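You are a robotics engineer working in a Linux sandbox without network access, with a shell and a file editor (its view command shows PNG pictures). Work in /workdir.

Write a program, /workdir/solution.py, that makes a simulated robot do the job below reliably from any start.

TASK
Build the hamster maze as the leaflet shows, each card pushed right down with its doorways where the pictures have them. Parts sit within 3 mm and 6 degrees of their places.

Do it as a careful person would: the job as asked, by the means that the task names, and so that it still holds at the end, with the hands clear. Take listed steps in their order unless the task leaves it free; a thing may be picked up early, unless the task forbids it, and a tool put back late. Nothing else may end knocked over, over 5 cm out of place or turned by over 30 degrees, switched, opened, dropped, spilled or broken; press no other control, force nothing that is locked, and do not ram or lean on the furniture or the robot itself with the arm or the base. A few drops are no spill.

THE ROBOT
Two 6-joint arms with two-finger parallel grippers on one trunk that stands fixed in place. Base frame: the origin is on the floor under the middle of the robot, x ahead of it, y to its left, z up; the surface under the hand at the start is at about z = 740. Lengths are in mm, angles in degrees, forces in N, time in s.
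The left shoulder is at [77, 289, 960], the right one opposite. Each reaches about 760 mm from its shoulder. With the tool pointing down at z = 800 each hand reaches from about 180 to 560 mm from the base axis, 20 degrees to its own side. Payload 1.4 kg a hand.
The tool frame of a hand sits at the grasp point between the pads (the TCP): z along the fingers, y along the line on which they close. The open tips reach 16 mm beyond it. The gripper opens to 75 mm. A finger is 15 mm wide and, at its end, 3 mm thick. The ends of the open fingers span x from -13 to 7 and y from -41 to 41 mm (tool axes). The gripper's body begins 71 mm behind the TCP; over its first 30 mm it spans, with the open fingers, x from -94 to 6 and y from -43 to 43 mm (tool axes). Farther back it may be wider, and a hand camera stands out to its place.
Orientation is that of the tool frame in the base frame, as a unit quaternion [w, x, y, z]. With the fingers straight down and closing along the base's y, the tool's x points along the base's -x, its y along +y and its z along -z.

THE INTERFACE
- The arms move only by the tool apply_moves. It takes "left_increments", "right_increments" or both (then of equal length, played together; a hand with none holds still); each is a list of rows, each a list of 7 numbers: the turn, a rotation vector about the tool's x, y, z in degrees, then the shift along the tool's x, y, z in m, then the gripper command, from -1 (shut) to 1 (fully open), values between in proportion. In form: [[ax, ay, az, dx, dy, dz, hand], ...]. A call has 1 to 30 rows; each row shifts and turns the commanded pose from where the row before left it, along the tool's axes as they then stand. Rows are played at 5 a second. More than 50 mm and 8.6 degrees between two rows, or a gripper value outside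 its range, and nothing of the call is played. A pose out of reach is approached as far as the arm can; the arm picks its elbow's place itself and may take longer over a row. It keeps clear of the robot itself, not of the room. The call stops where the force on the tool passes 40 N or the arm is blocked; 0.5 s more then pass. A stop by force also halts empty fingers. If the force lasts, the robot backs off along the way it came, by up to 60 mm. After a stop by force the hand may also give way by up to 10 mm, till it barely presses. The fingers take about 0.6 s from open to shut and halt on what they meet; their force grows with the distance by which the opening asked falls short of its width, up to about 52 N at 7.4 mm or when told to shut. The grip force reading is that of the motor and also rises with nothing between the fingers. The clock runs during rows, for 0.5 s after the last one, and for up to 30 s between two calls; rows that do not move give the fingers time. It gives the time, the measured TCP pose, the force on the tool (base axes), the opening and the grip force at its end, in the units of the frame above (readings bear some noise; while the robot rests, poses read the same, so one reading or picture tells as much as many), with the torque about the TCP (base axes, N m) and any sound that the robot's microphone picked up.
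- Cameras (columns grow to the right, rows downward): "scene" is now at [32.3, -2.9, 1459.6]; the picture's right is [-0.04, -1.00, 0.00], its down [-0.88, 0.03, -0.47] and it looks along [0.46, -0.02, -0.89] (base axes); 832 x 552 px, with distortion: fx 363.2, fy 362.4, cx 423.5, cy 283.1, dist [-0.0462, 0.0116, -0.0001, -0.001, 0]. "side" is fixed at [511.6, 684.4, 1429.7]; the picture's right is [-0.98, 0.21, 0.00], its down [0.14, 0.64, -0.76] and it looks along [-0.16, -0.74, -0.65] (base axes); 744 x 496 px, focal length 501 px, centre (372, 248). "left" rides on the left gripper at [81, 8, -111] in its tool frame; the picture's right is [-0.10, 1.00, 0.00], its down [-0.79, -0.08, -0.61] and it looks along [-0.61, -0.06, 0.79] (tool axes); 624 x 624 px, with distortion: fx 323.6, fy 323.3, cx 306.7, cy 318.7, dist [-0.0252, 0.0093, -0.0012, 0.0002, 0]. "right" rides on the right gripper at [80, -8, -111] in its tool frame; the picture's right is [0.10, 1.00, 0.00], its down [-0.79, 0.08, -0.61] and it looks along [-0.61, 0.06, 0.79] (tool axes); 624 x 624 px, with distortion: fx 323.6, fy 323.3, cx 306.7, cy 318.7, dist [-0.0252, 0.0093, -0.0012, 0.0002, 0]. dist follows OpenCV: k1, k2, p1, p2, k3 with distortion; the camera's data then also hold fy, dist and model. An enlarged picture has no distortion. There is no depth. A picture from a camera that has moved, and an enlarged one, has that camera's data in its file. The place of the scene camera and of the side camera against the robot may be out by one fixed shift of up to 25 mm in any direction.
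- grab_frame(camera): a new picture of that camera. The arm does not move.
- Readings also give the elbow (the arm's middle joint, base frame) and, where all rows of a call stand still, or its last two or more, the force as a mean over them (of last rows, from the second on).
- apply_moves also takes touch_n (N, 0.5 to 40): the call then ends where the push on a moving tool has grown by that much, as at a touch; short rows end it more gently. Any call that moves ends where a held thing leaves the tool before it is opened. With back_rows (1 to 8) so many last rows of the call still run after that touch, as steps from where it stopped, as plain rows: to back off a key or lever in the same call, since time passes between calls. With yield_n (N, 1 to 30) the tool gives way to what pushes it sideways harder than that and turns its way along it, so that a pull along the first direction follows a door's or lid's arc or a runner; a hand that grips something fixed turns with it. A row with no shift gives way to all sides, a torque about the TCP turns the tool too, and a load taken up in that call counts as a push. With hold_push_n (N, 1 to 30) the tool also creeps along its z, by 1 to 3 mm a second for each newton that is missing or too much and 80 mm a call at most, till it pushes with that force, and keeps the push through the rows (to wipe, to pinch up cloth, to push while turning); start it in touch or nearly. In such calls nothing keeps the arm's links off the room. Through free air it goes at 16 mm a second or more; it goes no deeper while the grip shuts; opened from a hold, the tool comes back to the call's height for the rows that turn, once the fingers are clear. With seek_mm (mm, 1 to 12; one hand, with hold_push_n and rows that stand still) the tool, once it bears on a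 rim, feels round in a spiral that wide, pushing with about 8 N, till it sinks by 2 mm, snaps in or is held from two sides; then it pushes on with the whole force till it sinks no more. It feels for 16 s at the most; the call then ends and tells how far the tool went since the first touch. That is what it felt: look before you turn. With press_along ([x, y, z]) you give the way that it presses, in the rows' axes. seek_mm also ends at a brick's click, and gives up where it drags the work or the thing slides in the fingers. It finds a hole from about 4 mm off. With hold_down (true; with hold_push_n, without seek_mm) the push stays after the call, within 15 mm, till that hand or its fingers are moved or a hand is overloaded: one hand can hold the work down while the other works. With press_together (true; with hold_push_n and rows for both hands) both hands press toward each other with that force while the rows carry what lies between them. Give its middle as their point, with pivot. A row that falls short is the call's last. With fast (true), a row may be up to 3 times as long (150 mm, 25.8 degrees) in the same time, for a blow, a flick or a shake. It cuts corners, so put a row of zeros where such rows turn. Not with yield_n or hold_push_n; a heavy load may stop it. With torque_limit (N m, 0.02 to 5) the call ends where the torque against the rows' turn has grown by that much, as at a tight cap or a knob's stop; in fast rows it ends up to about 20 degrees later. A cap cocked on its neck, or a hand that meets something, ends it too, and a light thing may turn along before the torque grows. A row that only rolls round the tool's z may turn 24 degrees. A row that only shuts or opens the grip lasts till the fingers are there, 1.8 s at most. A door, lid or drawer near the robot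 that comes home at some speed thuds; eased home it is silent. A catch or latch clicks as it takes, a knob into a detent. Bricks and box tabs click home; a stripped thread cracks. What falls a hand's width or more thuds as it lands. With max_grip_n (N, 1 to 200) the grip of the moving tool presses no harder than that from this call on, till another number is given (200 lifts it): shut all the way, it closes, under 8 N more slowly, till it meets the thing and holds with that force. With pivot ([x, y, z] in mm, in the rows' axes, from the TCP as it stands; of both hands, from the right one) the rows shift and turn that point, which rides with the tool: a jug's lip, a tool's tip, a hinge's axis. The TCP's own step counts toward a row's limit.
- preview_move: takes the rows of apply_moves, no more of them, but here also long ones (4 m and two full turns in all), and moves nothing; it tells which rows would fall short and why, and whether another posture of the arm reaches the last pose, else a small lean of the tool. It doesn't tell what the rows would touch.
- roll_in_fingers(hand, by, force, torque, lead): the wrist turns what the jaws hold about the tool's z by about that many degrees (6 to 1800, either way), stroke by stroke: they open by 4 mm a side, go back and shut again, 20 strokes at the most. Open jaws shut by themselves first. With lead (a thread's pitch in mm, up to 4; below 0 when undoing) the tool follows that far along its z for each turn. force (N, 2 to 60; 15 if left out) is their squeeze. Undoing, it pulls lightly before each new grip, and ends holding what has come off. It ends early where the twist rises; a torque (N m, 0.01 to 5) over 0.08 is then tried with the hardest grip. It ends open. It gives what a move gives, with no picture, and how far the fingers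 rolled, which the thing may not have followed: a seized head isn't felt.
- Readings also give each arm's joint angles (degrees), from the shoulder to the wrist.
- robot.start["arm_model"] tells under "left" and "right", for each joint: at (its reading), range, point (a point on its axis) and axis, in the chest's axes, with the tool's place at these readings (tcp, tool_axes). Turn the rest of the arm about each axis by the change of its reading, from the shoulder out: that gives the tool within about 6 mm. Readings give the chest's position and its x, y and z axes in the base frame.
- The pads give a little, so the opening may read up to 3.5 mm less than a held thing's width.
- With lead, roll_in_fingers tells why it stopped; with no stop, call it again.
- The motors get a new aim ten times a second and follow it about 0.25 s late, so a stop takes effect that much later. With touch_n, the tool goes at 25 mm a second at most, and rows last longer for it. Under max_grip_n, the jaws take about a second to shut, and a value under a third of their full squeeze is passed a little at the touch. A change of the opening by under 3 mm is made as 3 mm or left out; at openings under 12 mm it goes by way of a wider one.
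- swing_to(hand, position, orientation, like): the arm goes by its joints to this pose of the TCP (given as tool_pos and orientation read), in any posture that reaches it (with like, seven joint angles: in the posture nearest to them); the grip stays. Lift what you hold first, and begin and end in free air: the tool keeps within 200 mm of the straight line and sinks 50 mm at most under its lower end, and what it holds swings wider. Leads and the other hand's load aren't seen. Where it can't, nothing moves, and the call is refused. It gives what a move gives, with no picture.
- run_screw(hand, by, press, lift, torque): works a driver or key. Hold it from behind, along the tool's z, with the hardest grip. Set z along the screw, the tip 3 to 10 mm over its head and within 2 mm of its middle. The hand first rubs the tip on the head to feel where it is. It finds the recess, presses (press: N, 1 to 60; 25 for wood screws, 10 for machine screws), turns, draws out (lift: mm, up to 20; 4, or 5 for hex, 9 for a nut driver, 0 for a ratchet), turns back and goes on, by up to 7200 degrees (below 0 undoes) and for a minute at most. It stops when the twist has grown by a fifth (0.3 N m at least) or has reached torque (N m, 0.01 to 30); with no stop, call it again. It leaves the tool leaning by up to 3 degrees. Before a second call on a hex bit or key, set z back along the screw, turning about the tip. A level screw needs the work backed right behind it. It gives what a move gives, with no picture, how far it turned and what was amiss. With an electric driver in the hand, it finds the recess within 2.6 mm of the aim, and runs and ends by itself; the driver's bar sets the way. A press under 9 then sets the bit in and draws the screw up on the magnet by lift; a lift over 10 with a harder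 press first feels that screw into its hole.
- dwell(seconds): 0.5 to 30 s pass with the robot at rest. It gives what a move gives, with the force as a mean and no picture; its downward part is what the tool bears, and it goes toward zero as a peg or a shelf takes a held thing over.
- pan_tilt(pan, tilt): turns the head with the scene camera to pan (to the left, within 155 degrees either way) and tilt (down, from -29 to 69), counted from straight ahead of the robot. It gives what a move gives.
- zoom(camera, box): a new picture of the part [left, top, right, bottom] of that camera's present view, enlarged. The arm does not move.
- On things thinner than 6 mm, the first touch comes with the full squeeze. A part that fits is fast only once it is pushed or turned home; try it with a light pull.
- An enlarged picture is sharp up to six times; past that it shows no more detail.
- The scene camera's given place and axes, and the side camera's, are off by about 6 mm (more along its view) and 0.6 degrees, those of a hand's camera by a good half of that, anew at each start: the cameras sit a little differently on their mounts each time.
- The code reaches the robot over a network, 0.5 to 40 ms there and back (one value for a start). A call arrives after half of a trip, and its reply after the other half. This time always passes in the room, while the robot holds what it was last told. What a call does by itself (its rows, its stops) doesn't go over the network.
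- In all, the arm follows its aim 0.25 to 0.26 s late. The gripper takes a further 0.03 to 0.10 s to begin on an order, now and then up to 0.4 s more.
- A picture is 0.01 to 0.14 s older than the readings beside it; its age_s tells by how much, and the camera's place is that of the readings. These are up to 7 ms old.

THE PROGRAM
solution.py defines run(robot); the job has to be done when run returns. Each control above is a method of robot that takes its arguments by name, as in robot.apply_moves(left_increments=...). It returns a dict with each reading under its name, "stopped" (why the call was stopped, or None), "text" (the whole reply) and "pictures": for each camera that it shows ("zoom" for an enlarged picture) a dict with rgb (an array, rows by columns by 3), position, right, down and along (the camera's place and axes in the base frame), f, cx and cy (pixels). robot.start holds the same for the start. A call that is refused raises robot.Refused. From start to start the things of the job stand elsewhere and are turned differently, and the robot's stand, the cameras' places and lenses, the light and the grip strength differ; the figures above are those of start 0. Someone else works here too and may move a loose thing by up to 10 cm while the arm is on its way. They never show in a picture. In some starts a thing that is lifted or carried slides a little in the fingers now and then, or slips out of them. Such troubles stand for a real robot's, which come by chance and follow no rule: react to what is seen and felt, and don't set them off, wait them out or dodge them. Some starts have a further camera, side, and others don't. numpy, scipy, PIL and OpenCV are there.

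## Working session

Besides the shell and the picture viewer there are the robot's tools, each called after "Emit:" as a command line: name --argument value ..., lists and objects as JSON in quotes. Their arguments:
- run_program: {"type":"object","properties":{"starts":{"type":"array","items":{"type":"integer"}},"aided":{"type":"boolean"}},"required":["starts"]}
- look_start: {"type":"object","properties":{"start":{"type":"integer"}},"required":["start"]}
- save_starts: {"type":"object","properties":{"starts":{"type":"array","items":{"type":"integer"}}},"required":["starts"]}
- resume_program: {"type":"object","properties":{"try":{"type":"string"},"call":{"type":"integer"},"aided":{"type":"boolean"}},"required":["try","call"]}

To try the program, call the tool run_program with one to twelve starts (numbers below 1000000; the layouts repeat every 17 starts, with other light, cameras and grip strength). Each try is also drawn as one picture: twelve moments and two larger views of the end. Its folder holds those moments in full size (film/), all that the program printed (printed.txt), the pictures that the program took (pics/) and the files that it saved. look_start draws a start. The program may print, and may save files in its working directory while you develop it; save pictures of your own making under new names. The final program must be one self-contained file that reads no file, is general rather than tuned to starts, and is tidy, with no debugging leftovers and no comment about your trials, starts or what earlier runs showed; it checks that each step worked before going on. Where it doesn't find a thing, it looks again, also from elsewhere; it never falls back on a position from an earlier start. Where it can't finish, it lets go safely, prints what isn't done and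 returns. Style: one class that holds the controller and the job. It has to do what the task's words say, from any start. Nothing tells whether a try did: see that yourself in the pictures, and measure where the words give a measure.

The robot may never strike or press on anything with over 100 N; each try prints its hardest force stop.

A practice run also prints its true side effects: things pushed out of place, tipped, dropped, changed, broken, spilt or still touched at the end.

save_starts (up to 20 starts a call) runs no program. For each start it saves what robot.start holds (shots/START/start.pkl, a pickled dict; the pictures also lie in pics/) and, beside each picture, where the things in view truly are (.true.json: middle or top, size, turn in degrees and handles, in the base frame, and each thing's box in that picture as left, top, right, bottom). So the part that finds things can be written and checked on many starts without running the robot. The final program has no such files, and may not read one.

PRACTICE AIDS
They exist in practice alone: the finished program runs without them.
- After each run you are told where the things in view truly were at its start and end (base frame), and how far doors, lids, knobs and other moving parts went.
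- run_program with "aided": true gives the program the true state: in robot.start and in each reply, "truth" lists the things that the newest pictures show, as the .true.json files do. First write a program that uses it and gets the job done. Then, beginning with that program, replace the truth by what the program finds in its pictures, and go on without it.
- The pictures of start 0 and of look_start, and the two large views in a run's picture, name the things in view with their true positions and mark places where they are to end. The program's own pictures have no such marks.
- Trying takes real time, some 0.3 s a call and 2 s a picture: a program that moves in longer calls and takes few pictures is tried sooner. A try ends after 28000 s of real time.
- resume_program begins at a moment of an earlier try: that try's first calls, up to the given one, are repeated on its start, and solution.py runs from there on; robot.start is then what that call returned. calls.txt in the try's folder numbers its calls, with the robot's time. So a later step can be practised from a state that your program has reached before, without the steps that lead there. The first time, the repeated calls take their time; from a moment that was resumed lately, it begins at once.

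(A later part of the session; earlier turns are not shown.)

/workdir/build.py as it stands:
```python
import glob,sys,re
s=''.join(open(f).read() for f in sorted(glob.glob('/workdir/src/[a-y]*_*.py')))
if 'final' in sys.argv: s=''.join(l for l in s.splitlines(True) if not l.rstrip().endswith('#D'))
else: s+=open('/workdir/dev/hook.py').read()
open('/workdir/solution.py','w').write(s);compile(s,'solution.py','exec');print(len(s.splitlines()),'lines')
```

Emit:
run_program --starts '[210,211,212,213,214,215,216,217,218,219,220,221]' --aided false

```text
start 210: the program ran to its end; ended at 1329 s after 884 calls; force stops 0; side effects: none; picture: runs/043_start210/film.png
truly, at the start (base frame, mm): striped hurdle middle [455.0, 425.0, 766.0], turned -56.0 degrees; striped hurdle middle [492.0, 491.0, 766.0], turned 157.0 degrees; purple treat cup middle [300.0, 469.0, 755.0], turned 88.0 degrees; blue maze card middle [488.0, 300.0, 785.0], turned 0.0 degrees; yellow maze card middle [488.0, 362.0, 785.0], turned 0.0 degrees; pink maze card middle [508.0, -122.0, 785.0], turned 0.0 degrees; white maze card middle [508.0, -174.0, 785.0], turned 0.0 degrees; orange maze card middle [508.0, -70.0, 785.0], turned 0.0 degrees; green start gate middle [548.0, -235.0, 795.0], turned -90.0 degrees; red goal gate middle [473.0, -235.0, 795.0], turned -90.0 degrees; black maze flag middle [573.0, 437.0, 814.0], turned -90.0 degrees
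truly, at the end (base frame, mm): striped hurdle middle [473.0, 17.0, 772.0], turned 90.0 degrees; striped hurdle middle [473.0, 204.0, 772.0], turned -90.0 degrees; purple treat cup middle [534.0, 18.0, 774.0], turned -147.0 degrees; blue maze card middle [442.0, 110.0, 791.0], turned -90.0 degrees; yellow maze card middle [504.0, 110.0, 791.0], turned -90.0 degrees; pink maze card middle [473.0, 172.0, 791.0], turned 0.0 degrees; white maze card middle [473.0, 110.0, 791.0], turned 0.0 degrees; orange maze card middle [473.0, 49.0, 791.0], turned 0.0 degrees; green start gate middle [375.0, 203.0, 801.0], turned -90.0 degrees; red goal gate middle [571.0, 17.0, 801.0], turned -90.0 degrees; black maze flag middle [578.0, 61.0, 820.0], turned -90.0 degrees
Trying anew, as the right hurdle has turned too far in the fingers
The maze is built.
real 1752 cpu 231 {'apply_moves': 614, 'dwell': 283, 'grab_frame': 123, 'pan_tilt': 16, 'zoom': 41, 'swing_to': 73}

start 211: the program ran to its end; ended at 1399 s after 878 calls; force stops 0; side effects: none; picture: runs/043_start211/film.png
truly, at the start (base frame, mm): striped hurdle middle [331.0, 346.0, 766.0], turned -107.0 degrees; striped hurdle middle [259.0, 38.0, 746.0], turned 104.0 degrees; purple treat cup middle [456.0, 429.0, 755.0], turned -5.0 degrees; blue maze card middle [438.0, 200.0, 785.0], turned 0.0 degrees; yellow maze card middle [438.0, 262.0, 785.0], turned 0.0 degrees; pink maze card middle [458.0, -222.0, 785.0], turned 0.0 degrees; white maze card middle [458.0, -274.0, 785.0], turned 0.0 degrees; orange maze card middle [458.0, -170.0, 785.0], turned 0.0 degrees; green start gate middle [498.0, -335.0, 795.0], turned -90.0 degrees; red goal gate middle [423.0, -335.0, 795.0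], turned -90.0 degrees; black maze flag middle [523.0, 337.0, 814.0], turned -90.0 degrees; maze base middle [423.0, 10.0, 788.0], turned -90.0 degrees; hamster maze kit board middle [423.0, 10.0, 758.0], turned -90.0 degrees; hamster maze leaflet middle [725.0, 88.0, 873.0], turned -89.0 degrees
truly, at the end (base frame, mm): striped hurdle middle [424.0, 104.0, 772.0], turned 90.0 degrees; striped hurdle middle [423.0, -83.0, 772.0], turned 90.0 degrees; purple treat cup middle [485.0, -84.0, 774.0], turned -180.0 degrees; blue maze card middle [392.0, 10.0, 791.0], turned -90.0 degrees; yellow maze card middle [454.0, 10.0, 791.0], turned -90.0 degrees; pink maze card middle [423.0, 72.0, 791.0], turned 0.0 degrees; white maze card middle [422.0, 10.0, 791.0], turned 0.0 degrees; orange maze card middle [422.0, -52.0, 791.0], turned 0.0 degrees; green start gate middle [325.0, 103.0, 801.0], turned -90.0 degrees; red goal gate middle [522.0, -82.0, 801.0], turned -90.0 degrees; black maze flag middle [529.0, -40.0, 820.0], turned -88.0 degrees
The maze is built.
real 1862 cpu 251 {'apply_moves': 676, 'dwell': 281, 'grab_frame': 134, 'pan_tilt': 11, 'zoom': 43, 'swing_to': 57}

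start 212: the program ran to its end; ended at 1469 s after 907 calls; force stops 0; side effects: none; picture: runs/043_start212/film.png
truly, at the start (base frame, mm): striped hurdle middle [391.0, 406.0, 766.0], turned -110.0 degrees; striped hurdle middle [205.0, 143.0, 746.0], turned 64.0 degrees; purple treat cup middle [206.0, 304.0, 755.0], turned -91.0 degrees; blue maze card middle [388.0, 250.0, 785.0], turned 0.0 degrees; yellow maze card middle [388.0, 312.0, 785.0], turned 0.0 degrees; pink maze card middle [408.0, -172.0, 785.0], turned 0.0 degrees; white maze card middle [408.0, -224.0, 785.0], turned 0.0 degrees; orange maze card middle [408.0, -120.0, 785.0], turned 0.0 degrees; green start gate middle [448.0, -285.0, 795.0], turned -90.0 degrees; red goal gate middle [373.0, -285.0, 795.0], turned -90.0 degrees; black maze flag middle [473.0, 387.0, 814.0], turned -90.0 degrees; maze base middle [373.0, 60.0, 788.0], turned -90.0 degrees; hamster maze kit board middle [373.0, 60.0, 758.0], turned -90.0 degrees
truly, at the end (base frame, mm): striped hurdle middle [372.0, 154.0, 772.0], turned 90.0 degrees; striped hurdle middle [373.0, -33.0, 772.0], turned 90.0 degrees; purple treat cup middle [436.0, -34.0, 774.0], turned 27.0 degrees; blue maze card middle [342.0, 60.0, 791.0], turned -90.0 degrees; yellow maze card middle [404.0, 60.0, 791.0], turned -90.0 degrees; pink maze card middle [373.0, 122.0, 791.0], turned 0.0 degrees; white maze card middle [373.0, 60.0, 791.0], turned 0.0 degrees; orange maze card middle [373.0, -2.0, 791.0], turned 0.0 degrees; green start gate middle [275.0, 153.0, 801.0], turned -90.0 degrees; red goal gate middle [471.0, -33.0, 801.0], turned -90.0 degrees; black maze flag middle [478.0, 10.0, 820.0],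 turned -89.0 degrees
The maze is built.
real 2037 cpu 312 {'apply_moves': 704, 'dwell': 290, 'grab_frame': 127, 'pan_tilt': 13, 'zoom': 53, 'swing_to': 56}

start 213: the program ran to its end; ended at 1494 s after 963 calls; force stops 0; side effects: none; picture: runs/043_start213/film.png
truly, at the start (base frame, mm): striped hurdle middle [461.0, 237.0, 766.0], turned 175.0 degrees; striped hurdle middle [646.0, 127.0, 766.0], turned 180.0 degrees; purple treat cup middle [495.0, 374.0, 751.0], turned 180.0 degrees; blue maze card middle [538.0, 150.0, 785.0], turned 0.0 degrees; yellow maze card middle [538.0, 212.0, 785.0], turned 0.0 degrees; pink maze card middle [558.0, -272.0, 785.0], turned 0.0 degrees; white maze card middle [558.0, -324.0, 785.0], turned 0.0 degrees; orange maze card middle [558.0, -220.0, 785.0], turned 0.0 degrees; green start gate middle [598.0, -385.0, 795.0], turned -90.0 degrees; red goal gate middle [523.0, -385.0, 795.0], turned -90.0 degrees; black maze flag middle [623.0, 287.0, 814.0], turned -90.0 degrees
truly, at the end (base frame, mm): striped hurdle middle [523.0, 53.0, 772.0], turned 91.0 degrees; striped hurdle middle [523.0, -133.0, 772.0], turned -90.0 degrees; purple treat cup middle [585.0, -134.0, 774.0], turned -81.0 degrees; blue maze card middle [492.0, -40.0, 791.0], turned -90.0 degrees; yellow maze card middle [554.0, -40.0, 791.0], turned -90.0 degrees; pink maze card middle [523.0, 22.0, 791.0], turned 0.0 degrees; white maze card middle [523.0, -40.0, 791.0], turned 0.0 degrees; orange maze card middle [522.0, -102.0, 791.0], turned 0.0 degrees; green start gate middle [425.0, 53.0, 801.0], turned -90.0 degrees; red goal gate middle [622.0, -133.0, 801.0], turned -90.0 degrees; black maze flag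 middle [629.0, -89.0, 820.0], turned -89.0 degrees
The maze is built.
real 1877 cpu 243 {'apply_moves': 676, 'dwell': 304, 'grab_frame': 134, 'pan_tilt': 15, 'zoom': 49, 'swing_to': 72}

start 214: the program ran to its end; ended at 1371 s after 886 calls; force stops 0; side effects: none; picture: runs/043_start214/film.png
truly, at the start (base frame, mm): striped hurdle middle [491.0, 527.0, 749.0], turned -158.0 degrees; striped hurdle middle [226.0, 480.0, 766.0], turned 140.0 degrees; purple treat cup middle [208.0, 423.0, 751.0], turned 103.0 degrees; blue maze card middle [388.0, 300.0, 785.0], turned 0.0 degrees; yellow maze card middle [388.0, 362.0, 785.0], turned 0.0 degrees; pink maze card middle [408.0, -122.0, 785.0], turned 0.0 degrees; white maze card middle [408.0, -174.0, 785.0], turned 0.0 degrees; orange maze card middle [408.0, -70.0, 785.0], turned 0.0 degrees; green start gate middle [448.0, -235.0, 795.0], turned -90.0 degrees; red goal gate middle [373.0, -235.0, 795.0], turned -90.0 degrees; black maze flag middle [473.0, 436.0, 814.0], turned -90.0 degrees; maze base middle [373.0, 110.0, 788.0], turned -90.0 degrees; hamster maze kit board middle [373.0, 110.0, 758.0], turned -90.0 degrees
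truly, at the end (base frame, mm): striped hurdle middle [373.0, 203.0, 772.0], turned -90.0 degrees; striped hurdle middle [374.0, 17.0, 772.0], turned 90.0 degrees; purple treat cup middle [436.0, 16.0, 774.0], turned -34.0 degrees; blue maze card middle [342.0, 110.0, 791.0], turned -90.0 degrees; yellow maze card middle [404.0, 110.0, 791.0], turned -90.0 degrees; pink maze card middle [373.0, 172.0, 791.0], turned 0.0 degrees; white maze card middle [373.0, 110.0, 791.0], turned 0.0 degrees; orange maze card middle [373.0, 48.0, 791.0], turned 0.0 degrees; green start gate middle [275.0, 203.0, 801.0], turned -90.0 degrees; red goal gate middle [471.0, 17.0, 801.0], turned -90.0 degrees; black maze flag middle [478.0, 61.0, 820.0], turned -91.0 degrees
The maze is built.
real 1846 cpu 236 {'apply_moves': 647, 'dwell': 282, 'grab_frame': 128, 'pan_tilt': 11, 'zoom': 42, 'swing_to': 61}

start 215: the program ran to its end; ended at 1286 s after 840 calls; force stops 0; side effects: none; picture: runs/043_start215/film.png
truly, at the start (base frame, mm): striped hurdle middle [390.0, 333.0, 766.0], turned 47.0 degrees; striped hurdle middle [338.0, 326.0, 766.0], turned 120.0 degrees; purple treat cup middle [298.0, 57.0, 755.0], turned 86.0 degrees; blue maze card middle [488.0, 150.0, 785.0], turned 0.0 degrees; yellow maze card middle [488.0, 212.0, 785.0], turned 0.0 degrees; pink maze card middle [508.0, -272.0, 785.0], turned 0.0 degrees; white maze card middle [508.0, -324.0, 785.0], turned 0.0 degrees; orange maze card middle [508.0, -220.0, 785.0], turned 0.0 degrees; green start gate middle [548.0, -385.0, 795.0], turned -90.0 degrees; red goal gate middle [473.0, -385.0, 795.0], turned -90.0 degrees; black maze flag middle [573.0, 287.0, 814.0],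 turned -90.0 degrees
truly, at the end (base frame, mm): striped hurdle middle [472.0, 54.0, 772.0], turned -90.0 degrees; striped hurdle middle [472.0, -132.0, 772.0], turned 90.0 degrees; purple treat cup middle [534.0, -134.0, 774.0], turned -91.0 degrees; blue maze card middle [441.0, -40.0, 791.0], turned -90.0 degrees; yellow maze card middle [503.0, -40.0, 791.0], turned -90.0 degrees; pink maze card middle [473.0, 23.0, 791.0], turned 0.0 degrees; white maze card middle [473.0, -39.0, 791.0], turned 0.0 degrees; orange maze card middle [473.0, -101.0, 791.0], turned 0.0 degrees; green start gate middle [374.0, 54.0, 801.0], turned -90.0 degrees; red goal gate middle [571.0, -132.0, 801.0], turned -90.0 degrees; black maze flag middle [578.0, -89.0, 820.0], turned -89.0 degrees
The maze is built.
real 1629 cpu 167 {'apply_moves': 600, 'dwell': 280, 'grab_frame': 119, 'pan_tilt': 15, 'zoom': 34, 'swing_to': 56}

start 216: the program ran to its end; ended at 1449 s after 909 calls; force stops 0; side effects: none; picture: runs/043_start216/film.png
truly, at the start (base frame, mm): striped hurdle middle [225.0, 449.0, 766.0], turned 103.0 degrees; striped hurdle middle [377.0, 564.0, 746.0], turned 9.0 degrees; purple treat cup middle [236.0, 567.0, 755.0], turned 2.0 degrees; blue maze card middle [388.0, 350.0, 785.0], turned 0.0 degrees; yellow maze card middle [388.0, 412.0, 785.0], turned 0.0 degrees; pink maze card middle [408.0, -72.0, 785.0], turned 0.0 degrees; white maze card middle [408.0, -124.0, 785.0], turned 0.0 degrees; orange maze card middle [408.0, -20.0, 785.0], turned 0.0 degrees; green start gate middle [448.0, -185.0, 795.0], turned -90.0 degrees; red goal gate middle [373.0, -185.0, 795.0], turned -90.0 degrees; black maze flag middle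 [473.0, 487.0, 814.0], turned -90.0 degrees; maze base middle [373.0, 160.0, 788.0], turned -90.0 degrees; hamster maze kit board middle [373.0, 160.0, 758.0], turned -90.0 degrees; hamster maze leaflet middle [666.0, 169.0, 873.0], turned -84.0 degrees
truly, at the end (base frame, mm): striped hurdle middle [373.0, 253.0, 772.0], turned -90.0 degrees; striped hurdle middle [373.0, 67.0, 772.0], turned 89.0 degrees; purple treat cup middle [436.0, 68.0, 774.0], turned -91.0 degrees; blue maze card middle [342.0, 160.0, 791.0], turned -90.0 degrees; yellow maze card middle [404.0, 160.0, 791.0], turned -90.0 degrees; pink maze card middle [373.0, 222.0, 791.0], turned 0.0 degrees; white maze card middle [373.0, 160.0, 791.0], turned 0.0 degrees; orange maze card middle [373.0, 98.0, 791.0], turned 0.0 degrees; green start gate middle [275.0, 253.0, 801.0], turned -90.0 degrees; red goal gate middle [472.0, 66.0, 801.0], turned -90.0 degrees; black maze flag middle [478.0, 111.0, 820.0], turned -92.0 degrees
Trying anew, as the left hurdle is not where it was
The maze is built.
real 1958 cpu 277 {'apply_moves': 667, 'dwell': 306, 'grab_frame': 136, 'pan_tilt': 25, 'zoom': 51, 'swing_to': 75}

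start 217: the program ran to its end; ended at 1142 s after 778 calls; force stops 0; side effects: none; picture: runs/043_start217/film.png
truly, at the start (base frame, mm): striped hurdle middle [275.0, 299.0, 766.0], turned -56.0 degrees; striped hurdle middle [369.0, 470.0, 749.0], turned -35.0 degrees; purple treat cup middle [406.0, 421.0, 768.0], turned -103.0 degrees; blue maze card middle [438.0, 250.0, 785.0], turned 0.0 degrees; yellow maze card middle [438.0, 312.0, 785.0], turned 0.0 degrees; pink maze card middle [458.0, -172.0, 785.0], turned 0.0 degrees; white maze card middle [458.0, -224.0, 785.0], turned 0.0 degrees; orange maze card middle [458.0, -120.0, 785.0], turned 0.0 degrees; green start gate middle [498.0, -285.0, 795.0], turned -90.0 degrees; red goal gate middle [423.0, -285.0, 795.0], turned -90.0 degrees; black maze flag middle [523.0, 386.0, 814.0], turned -90.0 degrees; maze base middle [423.0, 60.0, 788.0], turned -90.0 degrees; hamster maze kit board middle [423.0, 60.0, 758.0], turned -90.0 degrees
truly, at the end (base frame, mm): striped hurdle middle [423.0, -33.0, 772.0], turned -90.0 degrees; striped hurdle middle [423.0, 153.0, 772.0], turned 90.0 degrees; purple treat cup middle [486.0, -33.0, 774.0], turned -117.0 degrees; blue maze card middle [393.0, 60.0, 791.0], turned -90.0 degrees; yellow maze card middle [455.0, 60.0, 791.0], turned -90.0 degrees; pink maze card middle [424.0, 122.0, 791.0], turned 0.0 degrees; white maze card middle [424.0, 60.0, 791.0], turned 0.0 degrees; orange maze card middle [424.0, -2.0, 791.0], turned 0.0 degrees; green start gate middle [324.0, 153.0, 801.0], turned -90.0 degrees; red goal gate middle [522.0, -33.0, 801.0], turned -90.0 degrees; black maze flag middle [528.0, 11.0, 820.0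], turned -89.0 degrees
The maze is built.
real 1450 cpu 130 {'apply_moves': 539, 'dwell': 271, 'grab_frame': 116, 'pan_tilt': 10, 'zoom': 40, 'swing_to': 55}

start 218: the program ran to its end; ended at 1095 s after 762 calls; force stops 0; side effects: none; picture: runs/043_start218/film.png
truly, at the start (base frame, mm): striped hurdle middle [358.0, 427.0, 766.0], turned -61.0 degrees; striped hurdle middle [289.0, 284.0, 766.0], turned -112.0 degrees; purple treat cup middle [482.0, 519.0, 751.0], turned -179.0 degrees; blue maze card middle [438.0, 300.0, 785.0], turned 0.0 degrees; yellow maze card middle [438.0, 362.0, 785.0], turned 0.0 degrees; pink maze card middle [458.0, -122.0, 785.0], turned 0.0 degrees; white maze card middle [458.0, -174.0, 785.0], turned 0.0 degrees; orange maze card middle [458.0, -70.0, 785.0], turned 0.0 degrees; green start gate middle [498.0, -235.0, 795.0], turned -90.0 degrees; red goal gate middle [423.0, -235.0, 795.0], turned -90.0 degrees; black maze flag middle [523.0, 437.0, 814.0], turned -90.0 degrees
truly, at the end (base frame, mm): striped hurdle middle [423.0, 17.0, 772.0], turned -90.0 degrees; striped hurdle middle [423.0, 203.0, 772.0], turned -90.0 degrees; purple treat cup middle [484.0, 18.0, 774.0], turned -164.0 degrees; blue maze card middle [393.0, 110.0, 791.0], turned -90.0 degrees; yellow maze card middle [455.0, 110.0, 791.0], turned -90.0 degrees; pink maze card middle [424.0, 172.0, 791.0], turned 0.0 degrees; white maze card middle [424.0, 110.0, 791.0], turned 0.0 degrees; orange maze card middle [424.0, 48.0, 791.0], turned 0.0 degrees; green start gate middle [325.0, 203.0, 801.0], turned -90.0 degrees; red goal gate middle [522.0, 17.0, 801.0], turned -90.0 degrees; black maze flag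 middle [529.0, 60.0, 820.0], turned -90.0 degrees
The maze is built.
real 1455 cpu 139 {'apply_moves': 512, 'dwell': 264, 'grab_frame': 136, 'pan_tilt': 10, 'zoom': 37, 'swing_to': 60}

start 219: the program ran to its end; ended at 1205 s after 802 calls; force stops 0; side effects: none; picture: runs/043_start219/film.png
truly, at the start (base frame, mm): striped hurdle middle [491.0, 527.0, 766.0], turned -106.0 degrees; striped hurdle middle [345.0, 540.0, 766.0], turned -5.0 degrees; purple treat cup middle [346.0, 470.0, 768.0], turned -33.0 degrees; blue maze card middle [438.0, 350.0, 785.0], turned 0.0 degrees; yellow maze card middle [438.0, 412.0, 785.0], turned 0.0 degrees; pink maze card middle [458.0, -72.0, 785.0], turned 0.0 degrees; white maze card middle [458.0, -124.0, 785.0], turned 0.0 degrees; orange maze card middle [458.0, -20.0, 785.0], turned 0.0 degrees; green start gate middle [498.0, -185.0, 795.0], turned -90.0 degrees; red goal gate middle [423.0, -185.0, 795.0], turned -90.0 degrees; black maze flag middle [523.0, 487.0, 814.0], turned -90.0 degrees
truly, at the end (base frame, mm): striped hurdle middle [423.0, 254.0, 772.0], turned 90.0 degrees; striped hurdle middle [423.0, 67.0, 772.0], turned -89.0 degrees; purple treat cup middle [484.0, 68.0, 774.0], turned -46.0 degrees; blue maze card middle [392.0, 160.0, 791.0], turned -90.0 degrees; yellow maze card middle [454.0, 160.0, 791.0], turned -90.0 degrees; pink maze card middle [423.0, 222.0, 791.0], turned 0.0 degrees; white maze card middle [424.0, 160.0, 791.0], turned 0.0 degrees; orange maze card middle [423.0, 98.0, 791.0], turned 0.0 degrees; green start gate middle [325.0, 253.0, 801.0], turned -90.0 degrees; red goal gate middle [522.0, 67.0, 801.0], turned -90.0 degrees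; black maze flag middle [528.0, 110.0, 820.0], turned -91.0 degrees; maze base middle [423.0, 160.0, 788.0], turned -90.0 degrees
The maze is built.
real 1529 cpu 180 {'apply_moves': 550, 'dwell': 260, 'grab_frame': 122, 'pan_tilt': 11, 'zoom': 47, 'swing_to': 58}

start 220: the program ran to its end; ended at 1203 s after 822 calls; force stops 0; side effects: none; picture: runs/043_start220/film.png
truly, at the start (base frame, mm): striped hurdle middle [413.0, 516.0, 766.0], turned 137.0 degrees; striped hurdle middle [471.0, 317.0, 766.0], turned -171.0 degrees; purple treat cup middle [270.0, 570.0, 751.0], turned -45.0 degrees; blue maze card middle [438.0, 350.0, 785.0], turned 0.0 degrees; yellow maze card middle [438.0, 412.0, 785.0], turned 0.0 degrees; pink maze card middle [458.0, -72.0, 785.0], turned 0.0 degrees; white maze card middle [458.0, -124.0, 785.0], turned 0.0 degrees; orange maze card middle [458.0, -20.0, 785.0], turned 0.0 degrees; green start gate middle [498.0, -185.0, 795.0], turned -90.0 degrees; red goal gate middle [423.0, -185.0, 795.0], turned -90.0 degrees; black maze flag middle [523.0, 487.0, 814.0], turned -90.0 degrees; maze base middle [423.0, 160.0, 788.0], turned -90.0 degrees; hamster maze kit board middle [423.0, 160.0, 758.0], turned -90.0 degrees
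truly, at the end (base frame, mm): striped hurdle middle [423.0, 68.0, 772.0], turned 89.0 degrees; striped hurdle middle [423.0, 253.0, 772.0], turned 90.0 degrees; purple treat cup middle [486.0, 67.0, 774.0], turned -52.0 degrees; blue maze card middle [393.0, 160.0, 791.0], turned -90.0 degrees; yellow maze card middle [455.0, 160.0, 791.0], turned -90.0 degrees; pink maze card middle [424.0, 222.0, 791.0], turned 0.0 degrees; white maze card middle [423.0, 160.0, 791.0], turned 0.0 degrees; orange maze card middle [423.0, 98.0, 791.0], turned 0.0 degrees; green start gate middle [325.0, 254.0, 801.0], turned -90.0 degrees; red goal gate middle [522.0, 67.0, 801.0], turned -90.0 degrees; black maze flag middle [528.0, 110.0, 820.0], turned -90.0 degrees
The maze is built.
real 1589 cpu 196 {'apply_moves': 545, 'dwell': 255, 'grab_frame': 124, 'pan_tilt': 15, 'zoom': 41, 'swing_to': 61}

start 221: the program ran to its end; ended at 1380 s after 886 calls; force stops 0; side effects: none; picture: runs/043_start221/film.png
truly, at the start (base frame, mm): striped hurdle middle [537.0, 96.0, 746.0], turned 92.0 degrees; striped hurdle middle [277.0, 370.0, 749.0], turned 44.0 degrees; purple treat cup middle [517.0, 13.0, 768.0], turned -5.0 degrees; blue maze card middle [388.0, 150.0, 785.0], turned 0.0 degrees; yellow maze card middle [388.0, 212.0, 785.0], turned 0.0 degrees; pink maze card middle [408.0, -272.0, 785.0], turned 0.0 degrees; white maze card middle [408.0, -324.0, 785.0], turned 0.0 degrees; orange maze card middle [408.0, -220.0, 785.0], turned 0.0 degrees; green start gate middle [448.0, -385.0, 795.0], turned -90.0 degrees; red goal gate middle [373.0, -385.0, 795.0], turned -90.0 degrees; black maze flag middle [473.0, 287.0, 814.0], turned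 -90.0 degrees; maze base middle [373.0, -40.0, 788.0], turned -90.0 degrees; hamster maze kit board middle [373.0, -40.0, 758.0], turned -90.0 degrees; hamster maze leaflet middle [672.0, 28.0, 873.0], turned -86.0 degrees
truly, at the end (base frame, mm): striped hurdle middle [373.0, 54.0, 772.0], turned -89.0 degrees; striped hurdle middle [373.0, -132.0, 772.0], turned 90.0 degrees; purple treat cup middle [435.0, -134.0, 774.0], turned -152.0 degrees; blue maze card middle [342.0, -40.0, 791.0], turned -90.0 degrees; yellow maze card middle [404.0, -40.0, 791.0], turned -90.0 degrees; pink maze card middle [373.0, 22.0, 791.0], turned 0.0 degrees; white maze card middle [373.0, -40.0, 791.0], turned 0.0 degrees; orange maze card middle [373.0, -102.0, 791.0], turned 0.0 degrees; green start gate middle [274.0, 54.0, 801.0], turned -90.0 degrees; red goal gate middle [471.0, -132.0, 801.0], turned -90.0 degrees; black maze flag middle [479.0, -90.0, 820.0], turned -89.0 degrees
The maze is built.
real 1774 cpu 247 {'apply_moves': 637, 'dwell': 272, 'grab_frame': 123, 'pan_tilt': 13, 'zoom': 46, 'swing_to': 54}
```

```bash
cd /workdir; for s in $(seq 210 221); do echo "== $s"; ./Q $s | grep -E 'C@|!!|high| p[0-9-]|False' | cut -c1-220; done; ls runs/043_start221/film; python3 - <<'E'
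import cv2,glob,numpy as np
print(sorted(glob.glob('/workdir/start0/pics/*')))
print(glob.glob('/workdir/dev/*leaf*'),glob.glob('/workdir/pics/*')[:20])
E
```

```text
== 210
   !!  166 SETBACK the right hurdle has turned too far in the fingers
== 211
   !!  67 SHORT left None ["left hand out of reach, approached as far as the arm can: row 1 (row 1: the arm can't take that pose from this posture; short by
== 212
== 213
   !!  146 SHORT right None ["right hand out of reach, approached as far as the arm can: row 1 (row 1: the arm can't take that pose from this posture; short
227 right hurdle right 7.4 C@287 IN True 0.67
== 214
== 215
222 left hurdle left 3.4 C@275 IN True 0.27
== 216
82 purple cup left 9.0 SLID@112 IN(high) True 0.35
   !!  269 SETBACK the left hurdle is not where it was
822 flag left 4.3 C@873 IN True 
== 217
== 218
337 pink card left 6.1 SLID@406 IN(high) True 
== 219
== 220
   !!  237 SHORT left None ["left hand out of reach, approached as far as the arm can: row 1 (row 1: the arm can't take that pose from this posture; short b
610 green gate right 11.5 SLID@627 IN(high) True 
== 221
00_0s.png
01_53s.png
02_87s.png
03_149s.png
04_267s.png
05_381s.png
06_595s.png
07_743s.png
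08_899s.png
09_1112s.png
10_1230s.png
11_1380s.png
['/workdir/start0/pics/000_left.json', '/workdir/start0/pics/000_left.png', '/workdir/start0/pics/000_right.json', '/workdir/start0/pics/000_right.png', '/workdir/start0/pics/000_scene.json', '/workdir/start0/pics/000_scene.png', '/workdir/start0/pics/000_side.json', '/workdir/start0/pics/000_side.png']
[] []
```

```bash
cd /workdir; ./L 210 | awk '($1>=100 && $1<=235)' | grep -v -E ' (route) ' | cut -c1-200 | head -70; ./L 211 | awk '($1>=55 && $1<=75)' | cut -c1-330; ./L 213 | awk '($1>=135 && $1<=150)' | cut -c1-330;  ./L 220 | awk '($1>=228 && $1<=242)' | cut -c1-330
```

```text
 100 side view right 0.74 533 [0.45 0.17 0.06 0.04 0.15 -0.02] [0.08 0.18 0.16]
 100 closely 0.56 74 [-0.67 0.02 0.14 -0. 0.23 -0.01] slid 0.59 79 [-2.17 0.55 -0.23] 3.25 
 100 held 0.72 52 [-0. -0.01 0. 0.03 0. 0.] slid 0.72 52 [-0.01 0. 0.03] 0.03 
 103 look left 0.92 487 [-0.41 0.03 0.08 0. -0.03 0.07] [0.04 0.04 0.04 0.06]
 103 held 0.78 56 [0. -0.09 0.06 0.02 0. 0.02] slid 0.56 39 [0. 0.01 1.01] 0.93 
 103 hover [-2.24 -0.79 2.55 -2.24 -0.79 2.55] 9.58
 108 look left 0.92 398 [0.81 -0.04 0.79 0.03 -0.01 0.03] [0.04 0.04 0.05 0.08]
 108 held 0.8 59 [0. -0.05 0.04 0.04 0. 0.01] slid 0.66 47 [0.03 -0.06 1.1] 0.96 
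 108 hover [0.03 -0.06 2.55 0.03 -0.06 2.55] 3.52
 110 down [0.79 0.05 3.75 0.12 -0.51 -0.18]
 112 down [-0.3 -0.14 0.07 0.05 -0.18 -0.15]
 112 IN purple cup True
 123 look left 0.84 983 [1.09 -0.22 1.21 0.14 0.2 0.04] [0.09 0.07 0.06 0.03]
 124 examine purple cup [62. -93. 17.] 0.9 82 0.9 [61.22 -92.09 17.] [0. 0. 1.] [(1.06, 0), (0.78, 180), (0.57, 88), (0.55, 88)]
 124 study [1.06 0.78 0.57 0.55]
 124 placed True 0.36 [-0.78 0.91 0.]
 128 look left 0.89 1339 [0.71 -0.29 0.88 0.09 0.07 -0.08] [0.09 0.07 0.09 0.02]
 129 examine right hurdle [-17.64 315.35 9.] 0.97 150 1.0 [-18.28 315.17 9.] [0. 0. 1.] [(1.2, 0), (0.99, 180), (0.58, 90), (0.54, 90)]
 129 study [1.2 0.99 0.58 0.54]
 129 PICK right hurdle left 3.9 width 12 span 12 gape 22 [0.19 -0.28 -0.94] [-25.13 325.25 23.44]
 133 look left 0.86 1031 [-0. 0.15 -0.22 0.05 -0.03 0.03] [0.09 0.05 0.07 0.02]
 134 follow 0.97 143 1.0 [0.05 0.22 -0.02]
 141 look left 0.88 796 [0.02 0.05 -0.31 0.04 0.04 0.04] [0.09 0.04 0.07 0.02]
 142 follow 0.94 159 1.0 [0.07 -0.01 0.]
 151 look left 0.9 572 [-0.05 -0.04 0.01 0.03 0.05 0.] [0.08 0.05 0.08 0.03]
 152 follow 0.94 141 1.0 [-0.01 0.02 -0.04]
 152 at grasp [0.2 -0.28 0.84 -0.12 -0.03 0.07]
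 153 width 11.0
 154 look left 0.89 577 [0.06 -0.16 0. 0.01 0.01 -0.01] [0.08 0.05 0.08 0.03]
 155 gripped 0.88 77 [0.03 0.02 0.02 0.07 -0.27 0.31] [0.28 0.42 0.32 0.45 0.48 0.2] [-0.02 0.1 0. 0.36 0.09 0.2]
 155 gripped 0.88 77 [0.03 0.02 0.02 0.11 -0.32 0.31] [0.28 0.42 0.32 0.45 0.48 0.2] [-0.02 0.1 0. 0.36 0.09 0.2]
 155 gripped 0.88 80 [0.09 -0.09 -0.02 0.13 -0.39 0.3] [0.26 0.4 0.32 0.43 0.48 0.2] [0.08 0.1 -0.08 0.36 0.11 0.19]
 158 look left 0.89 932 [0.42 -0.15 0.72 0.05 0.04 -0.] [0.08 0.04 0.07 0.02]
 158 held 0.84 77 [0. 0.04 -0.07 -0.07 -0. 0.03] slid 0.83 76 [0.01 -0.05 -0.11] 0.11 
 158 PLACE 1.9 [0. -93. 6.] [0. 0. 1.] True
 162 look left 0.8 836 [0.33 -0.65 0.36 0.01 0.19 0.07] [0.1 0.07 0.06 0.03]
 165 overview 0.84 [-0.29 0.04 1. 0.15 -0.19 0.05]
 166 side view scene 0.8 617 [0.39 0.35 -0.14 -0.13 0.1 -0.11] [0.15 0.04 0.24]
 166 closely 0.44 77 [1.45 0.04 -0.36 -0.09 -0.01 0.09] slid 0.63 94 [-4.47 -3.82 7.63] 18.52 SLID
 166 held 0.44 36 [0. -0.03 1.66 -0.03 0. 0.11] slid 0.43 34 [0.02 1.66 0.1] 0.16 
 166 SETBACK the right hurdle has turned too far in the fingers
 168 PLACE 16.3 [-111.51 -199.59 3.82] [0.17 -0.05 0.98] False
 171 look left 0.82 887 [0.64 0.02 -0.17 0.13 0.13 0.1] [0.07 0.11 0.14 0.03]
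 171 held 0.57 42 [-0. -0.13 -1.81 -0.02 0. 0.2] slid 0.57 42 [0.01 -2.87 0.12] 2.12 
 174 look left 0.84 567 [0.62 -0.16 -0.08 0.09 0.08 0.04] [0.09 0.11 0.12 0.03]
 174 held 0.43 31 [-0. 0.02 -0.58 -0.04 0. 0.09] slid 0.43 30 [0.01 -0.74 0.2] 0.37 
 176 set down [-2.8 1. 7.17 0.2 0.05 0.03] 7.55
 178 set down [-3.19 0.41 4.84 0.03 0.29 -0.07] 5.32
 180 set down [-3.21 0.98 3.26 0.2 0.39 -0.03] 3.77
 192 look right 0.79 1183 [1.02 0.53 -0.7 0.02 -0.06 0.02] [0.1 0.08 0.2 0.02]
 193 examine right hurdle [-110. -200. 9.] 0.88 158 1.0 [-115.29 -197.61 9.] [0. 0. 1.] [(1.12, 0), (0.99, 180), (0.84, 0), (0.82, 37)]
 193 study [1.12 0.99 0.84 0.82]
 193 PICK right hurdle right 8.6 width 12 span 12 gape 22 [0.33 -0.09 -0.94] [-111.62 -198.62 23.44]
 197 look right 0.73 584 [1.07 -0.23 -0.25 0.11 -0.32 -0.02] [0.08 0.14 0.15 0.03]
 198 follow 0.81 134 1.0 [0.08 -0.42 0.36]
 201 look right 0.74 594 [-0.15 0.21 0.03 -0.09 -0.13 0.18] [0.07 0.12 0.12 0.03]
 202 follow 0.84 138 0.97 [-0.5 0.11 -0.02]
 205 look right 0.71 522 [0.2 -0.04 -0.23 -0.01 -0.15 0.07] [0.07 0.12 0.11 0.03]
 206 follow 0.81 136 0.85 [0.28 0.09 0.05]
 206 at grasp [0.85 0.38 -0. -0.2 0.05 0.05]
 207 width 11.2
 208 look right 0.68 481 [0.27 -0.17 0.02 0.03 -0.07 0.] [0.08 0.13 0.11 0.04]
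 209 gripped 0.89 99 [-0.17 0.19 0.11 -0.59 0.11 -0.07] [0.51 0.14 0.34 0.38 0.52 0.22] [-0.17 -0.28 0.18 -0.58 0.05 0.14]
 209 gripped 0.89 99 [-0.16 0.19 0.11 -0.58 0.1 -0.05] [0.51 0.14 0.34 0.38 0.52 0.22] [-0.17 -0.28 0.18 -0.59 0.06 0.15]
 209 gripped 0.83 95 [0.15 0.11 -0.01 -0.63 -0.12 0.] [0.42 0.11 0.32 0.38 0.48 0.22] [0.05 -0.29 -0.01 -0.57 0.28 0.18]
 212 look right 0.7 556 [0.28 -0.58 0.2 0.11 -0.03 -0.06] [0.07 0.13 0.12 0.03]
 212 held 0.76 87 [-0. -0.14 -0.55 0.01 0. -0.09] slid 0.71 81 [0. -0.32 -0.58] 0.96 
 212 PLACE 8.5 [0. -93. 6.] [0. 0. 1.] True
 216 look right 0.69 553 [1.87 -1.6 -0.29 0.23 -0.07 0.21] [0.14 0.08 0.09 0.04]
 219 overview 0.83 [0.12 -0. 0.05 -0.12 -0.13 -0.06]
 57 look left 0.82 417 [-0.08 -0.65 -0.54 0.12 -0.09 0.01] [0.09 0.02 0.09 0.02]
 57 held 0.91 49 [-0. -0.03 -0.06 0.01 0. 0.01] slid 0.92 50 [-0.01 -0.05 0.12] 0.11 
 59 set down [1.63 -0.22 -0.19 0.09 0.29 -0.28] -1.64
 64 route 1 0.0 53
 67 SHORT left None ["left hand out of reach, approached as far as the arm can: row 1 (row 1: the arm can't take that pose from this posture; short by 0.0 mm and 3.0 degrees)"]
 69 look left 0.84 1025 [-0.31 0.92 0.56 0.14 0.07 -0.06] [0.11 0.06 0.1 0.02]
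 70 examine purple cup [0. 335. 15.14] 0.71 70 1.0 [-0.29 333.16 15.14] [0.01 1. 0.03] [(0.9, 88), (0.82, 92), (0.53, 88), (0.52, 134)]
 70 study [0.9 0.82 0.53 0.52]
 70 route 1 0.0 51
 74 look left 0.88 583 [-0. 0.09 -0.22 0.4 -0.15 -0.01] [0.18 0.08 0.1 0.03]
 75 examine purple cup [-0.29 333.16 15.14] 0.76 45 0.96 [-0.35 333.13 15.14] [0. 1. 0.03] [(0.89, 88), (0.67, 92), (0.56, 88), (0.42, 88)]
 75 study [1.79 1.47 0.99 0.81]
 75 PICK purple cup left 8.8 width 30.5 span 30.5 gape 22 [0.2 -0.62 -0.76] [-2.55 345.32 23.83]
 135 down [-2.78 0.59 -0.64 0.24 0.81 -0.]
 135 IN purple cup True
 140 route 1 0.0 41
 142 route 3 0.0 73
 146 SHORT right None ["right hand out of reach, approached as far as the arm can: row 1 (row 1: the arm can't take that pose from this posture; short by 0.0 mm and 4.0 degrees)"]
 148 look right 0.87 1239 [0.26 -0.01 0.6 -0.34 -0.17 -0.05] [0.09 0.06 0.08 0.02]
 149 examine purple cup [62. -93. 17.] 0.88 79 0.47 [61.7 -94.03 17.] [0. 0. 1.] [(0.91, 0), (0.6, 180), (0.46, 88), (0.46, 88)]
 149 study [0.91 0.6 0.46 0.46]
 149 placed True 0.41 [-0.3 -1.03 0.]
 149 route 1 0.0 45
 229 down [-0.36 -0.82 0.5 -0.27 0.31 -1.1]
 229 IN right hurdle True
 234 route 1 0.0 15
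 237 SHORT left None ["left hand out of reach, approached as far as the arm can: row 1 (row 1: the arm can't take that pose from this posture; short by 0.0 mm and 3.0 degrees)"]
 239 look left 0.81 877 [0.45 0.23 0.11 0.21 0.26 0.09] [0.07 0.07 0.06 0.03]
 240 examine right hurdle [0. -93. 15.] 0.84 107 0.94 [-0.44 -92.56 15.] [-0. 0. 1.] [(1.04, 0), (0.85, 180), (0.77, 158), (0.77, 23)]
 240 study [1.04 0.85 0.77 0.77]
 240 placed True 0.37 [-0.44 0.44 0.]
 240 route 1 0.0 31
```

```bash
cd /workdir; cat > dev/leaf.py <<'E'
def run(robot):
    import cv2, numpy as np
    robot.pan_tilt(pan=3, tilt=50); robot.dwell(seconds=0.5)
    p = robot.grab_frame(camera="scene")["pictures"]["scene"]
    def px(P):
        d = np.array(P) - p["position"]; z = d @ p["along"]
        return np.array([d @ p["right"] / z * p["f"] + p["cx"], d @ p["down"] / z * p["f"] + p["cy"]])
    for name, P, h in (("leaflet", (665, 28, 873), 95), ("plan", (630, -110, 795), 46), ("maze", (373, -40, 790), 80)):
        c = px(P)
        z = robot.zoom(camera="scene", box=[int(v) for v in (c[0] - 1.5 * h, c[1] - h, c[0] + 1.5 * h, c[1] + h)])
        cv2.imwrite("check_" + name + ".png", np.asarray(z["pictures"]["zoom"]["rgb"])[:, :, ::-1].astype(np.uint8))
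E
cp dev/leaf.py solution.py; tail -3 runs/043_start221/calls.txt
```

```text
884 1370.8 s grab_frame
885 1379.3 s apply_moves
886 1380.3 s dwell
```

Emit:
run_program --starts '[0]' --aided true

```text
start 0: the program ran to its end; ended at 2 s after 6 calls; force stops 0; side effects: none; picture: runs/044_start0/film.png
truly, at the start (base frame, mm): striped hurdle middle [537.0, 96.0, 746.0], turned 92.0 degrees; striped hurdle middle [277.0, 370.0, 749.0], turned 44.0 degrees; purple treat cup middle [517.0, 13.0, 768.0], turned -5.0 degrees; blue maze card middle [388.0, 150.0, 785.0], turned 0.0 degrees; yellow maze card middle [388.0, 212.0, 785.0], turned 0.0 degrees; pink maze card middle [408.0, -272.0, 785.0], turned 0.0 degrees; white maze card middle [408.0, -324.0, 785.0], turned 0.0 degrees; orange maze card middle [408.0, -220.0, 785.0], turned 0.0 degrees; green start gate middle [448.0, -385.0, 795.0], turned -90.0 degrees; red goal gate middle [373.0, -385.0, 795.0], turned -90.0 degrees; black maze flag middle [473.0, 287.0, 814.0], turned -90.0 degrees; maze base middle [373.0, -40.0, 788.0], turned -90.0 degrees; hamster maze kit board middle [373.0, -40.0, 758.0], turned -90.0 degrees; hamster maze leaflet middle [672.0, 28.0, 873.0], turned -86.0 degrees
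truly, at the end (base frame, mm): striped hurdle middle [537.0, 96.0, 746.0], turned 92.0 degrees; striped hurdle middle [277.0, 370.0, 749.0], turned 44.0 degrees; purple treat cup middle [517.0, 13.0, 768.0], turned -5.0 degrees; blue maze card middle [388.0, 150.0, 785.0], turned 0.0 degrees; yellow maze card middle [388.0, 212.0, 785.0], turned 0.0 degrees; pink maze card middle [408.0, -272.0, 785.0], turned 0.0 degrees; white maze card middle [408.0, -324.0, 785.0], turned 0.0 degrees; orange maze card middle [408.0, -220.0, 785.0], turned 0.0 degrees; green start gate middle [448.0, -385.0, 795.0], turned -90.0 degrees; red goal gate middle [373.0, -385.0, 795.0], turned -90.0 degrees; black maze flag middle [473.0, 287.0, 814.0], turned -90.0 degrees; maze base middle [373.0, -40.0, 788.0], turned -90.0 degrees; hamster maze kit board middle [373.0, -40.0, 758.0], turned -90.0 degrees; hamster maze leaflet middle [672.0, 28.0, 873.0], turned -86.0 degrees
```

```bash
cd /workdir; ls; ls src; ls runs/044_start0 | head -30
```

```text
L
Q
S
build.py
dev
mont.py
pics
runs
shots
solution.py
src
src_ctx10
src_ctx11
src_ctx12
src_ctx3
src_ctx5
src_ctx7
src_ctx8
src_ctx9
src_ok1
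src_ok2
start0
tab.py
a_geometry.py
b_model.py
c_vision.py
d_arm.py
e_parts.py
f_class.py
g_see.py
h_job.py
y_run.py
calls.txt
check_leaflet.png
check_maze.png
check_plan.png
film
film.png
pics
printed.txt
solution.py
```

View /workdir/runs/044_start0/check_leaflet.png

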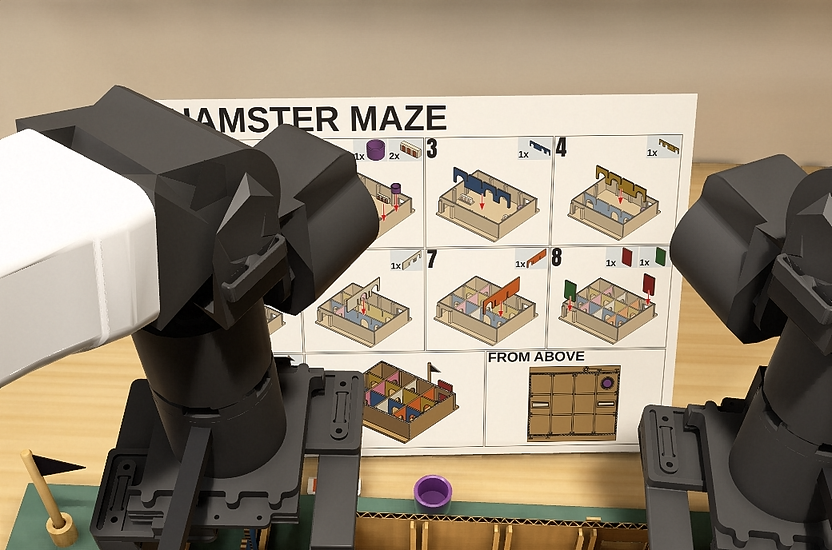

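View /workdir/runs/044_start0/check_plan.png

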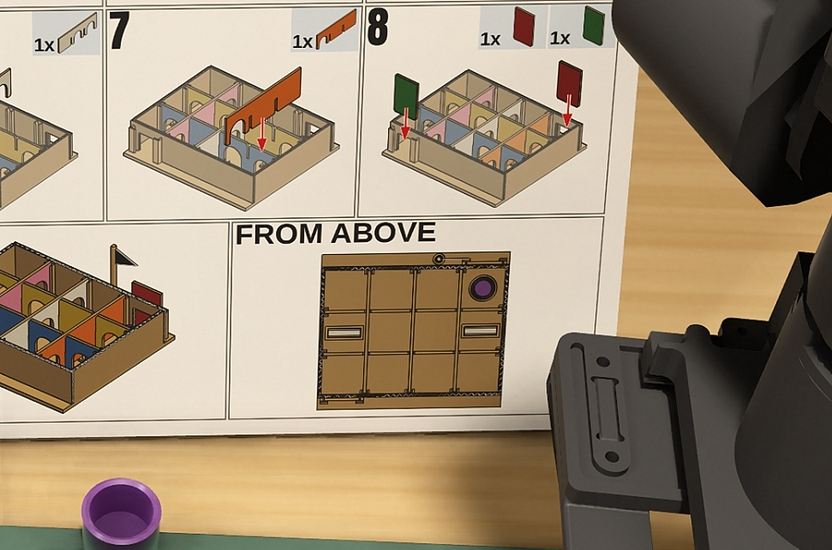

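```bash
cd /workdir; python3 build.py final; wc solution.py; ls runs/043_start221 runs/043_start221/film; ls runs/043_start221/pics | tail -8
```

```text
1999 lines
  1999  14095 107734 solution.py
runs/043_start221:
calls.txt
film
film.png
log.pkl
log.txt
pics
printed.txt
solution.py

runs/043_start221/film:
00_0s.png
01_53s.png
02_87s.png
03_149s.png
04_267s.png
05_381s.png
06_595s.png
07_743s.png
08_899s.png
09_1112s.png
10_1230s.png
11_1380s.png
908_left.json
908_left.png
931_scene.json
931_scene.png
932_zoom.json
932_zoom.png
935_right.json
935_right.png
```

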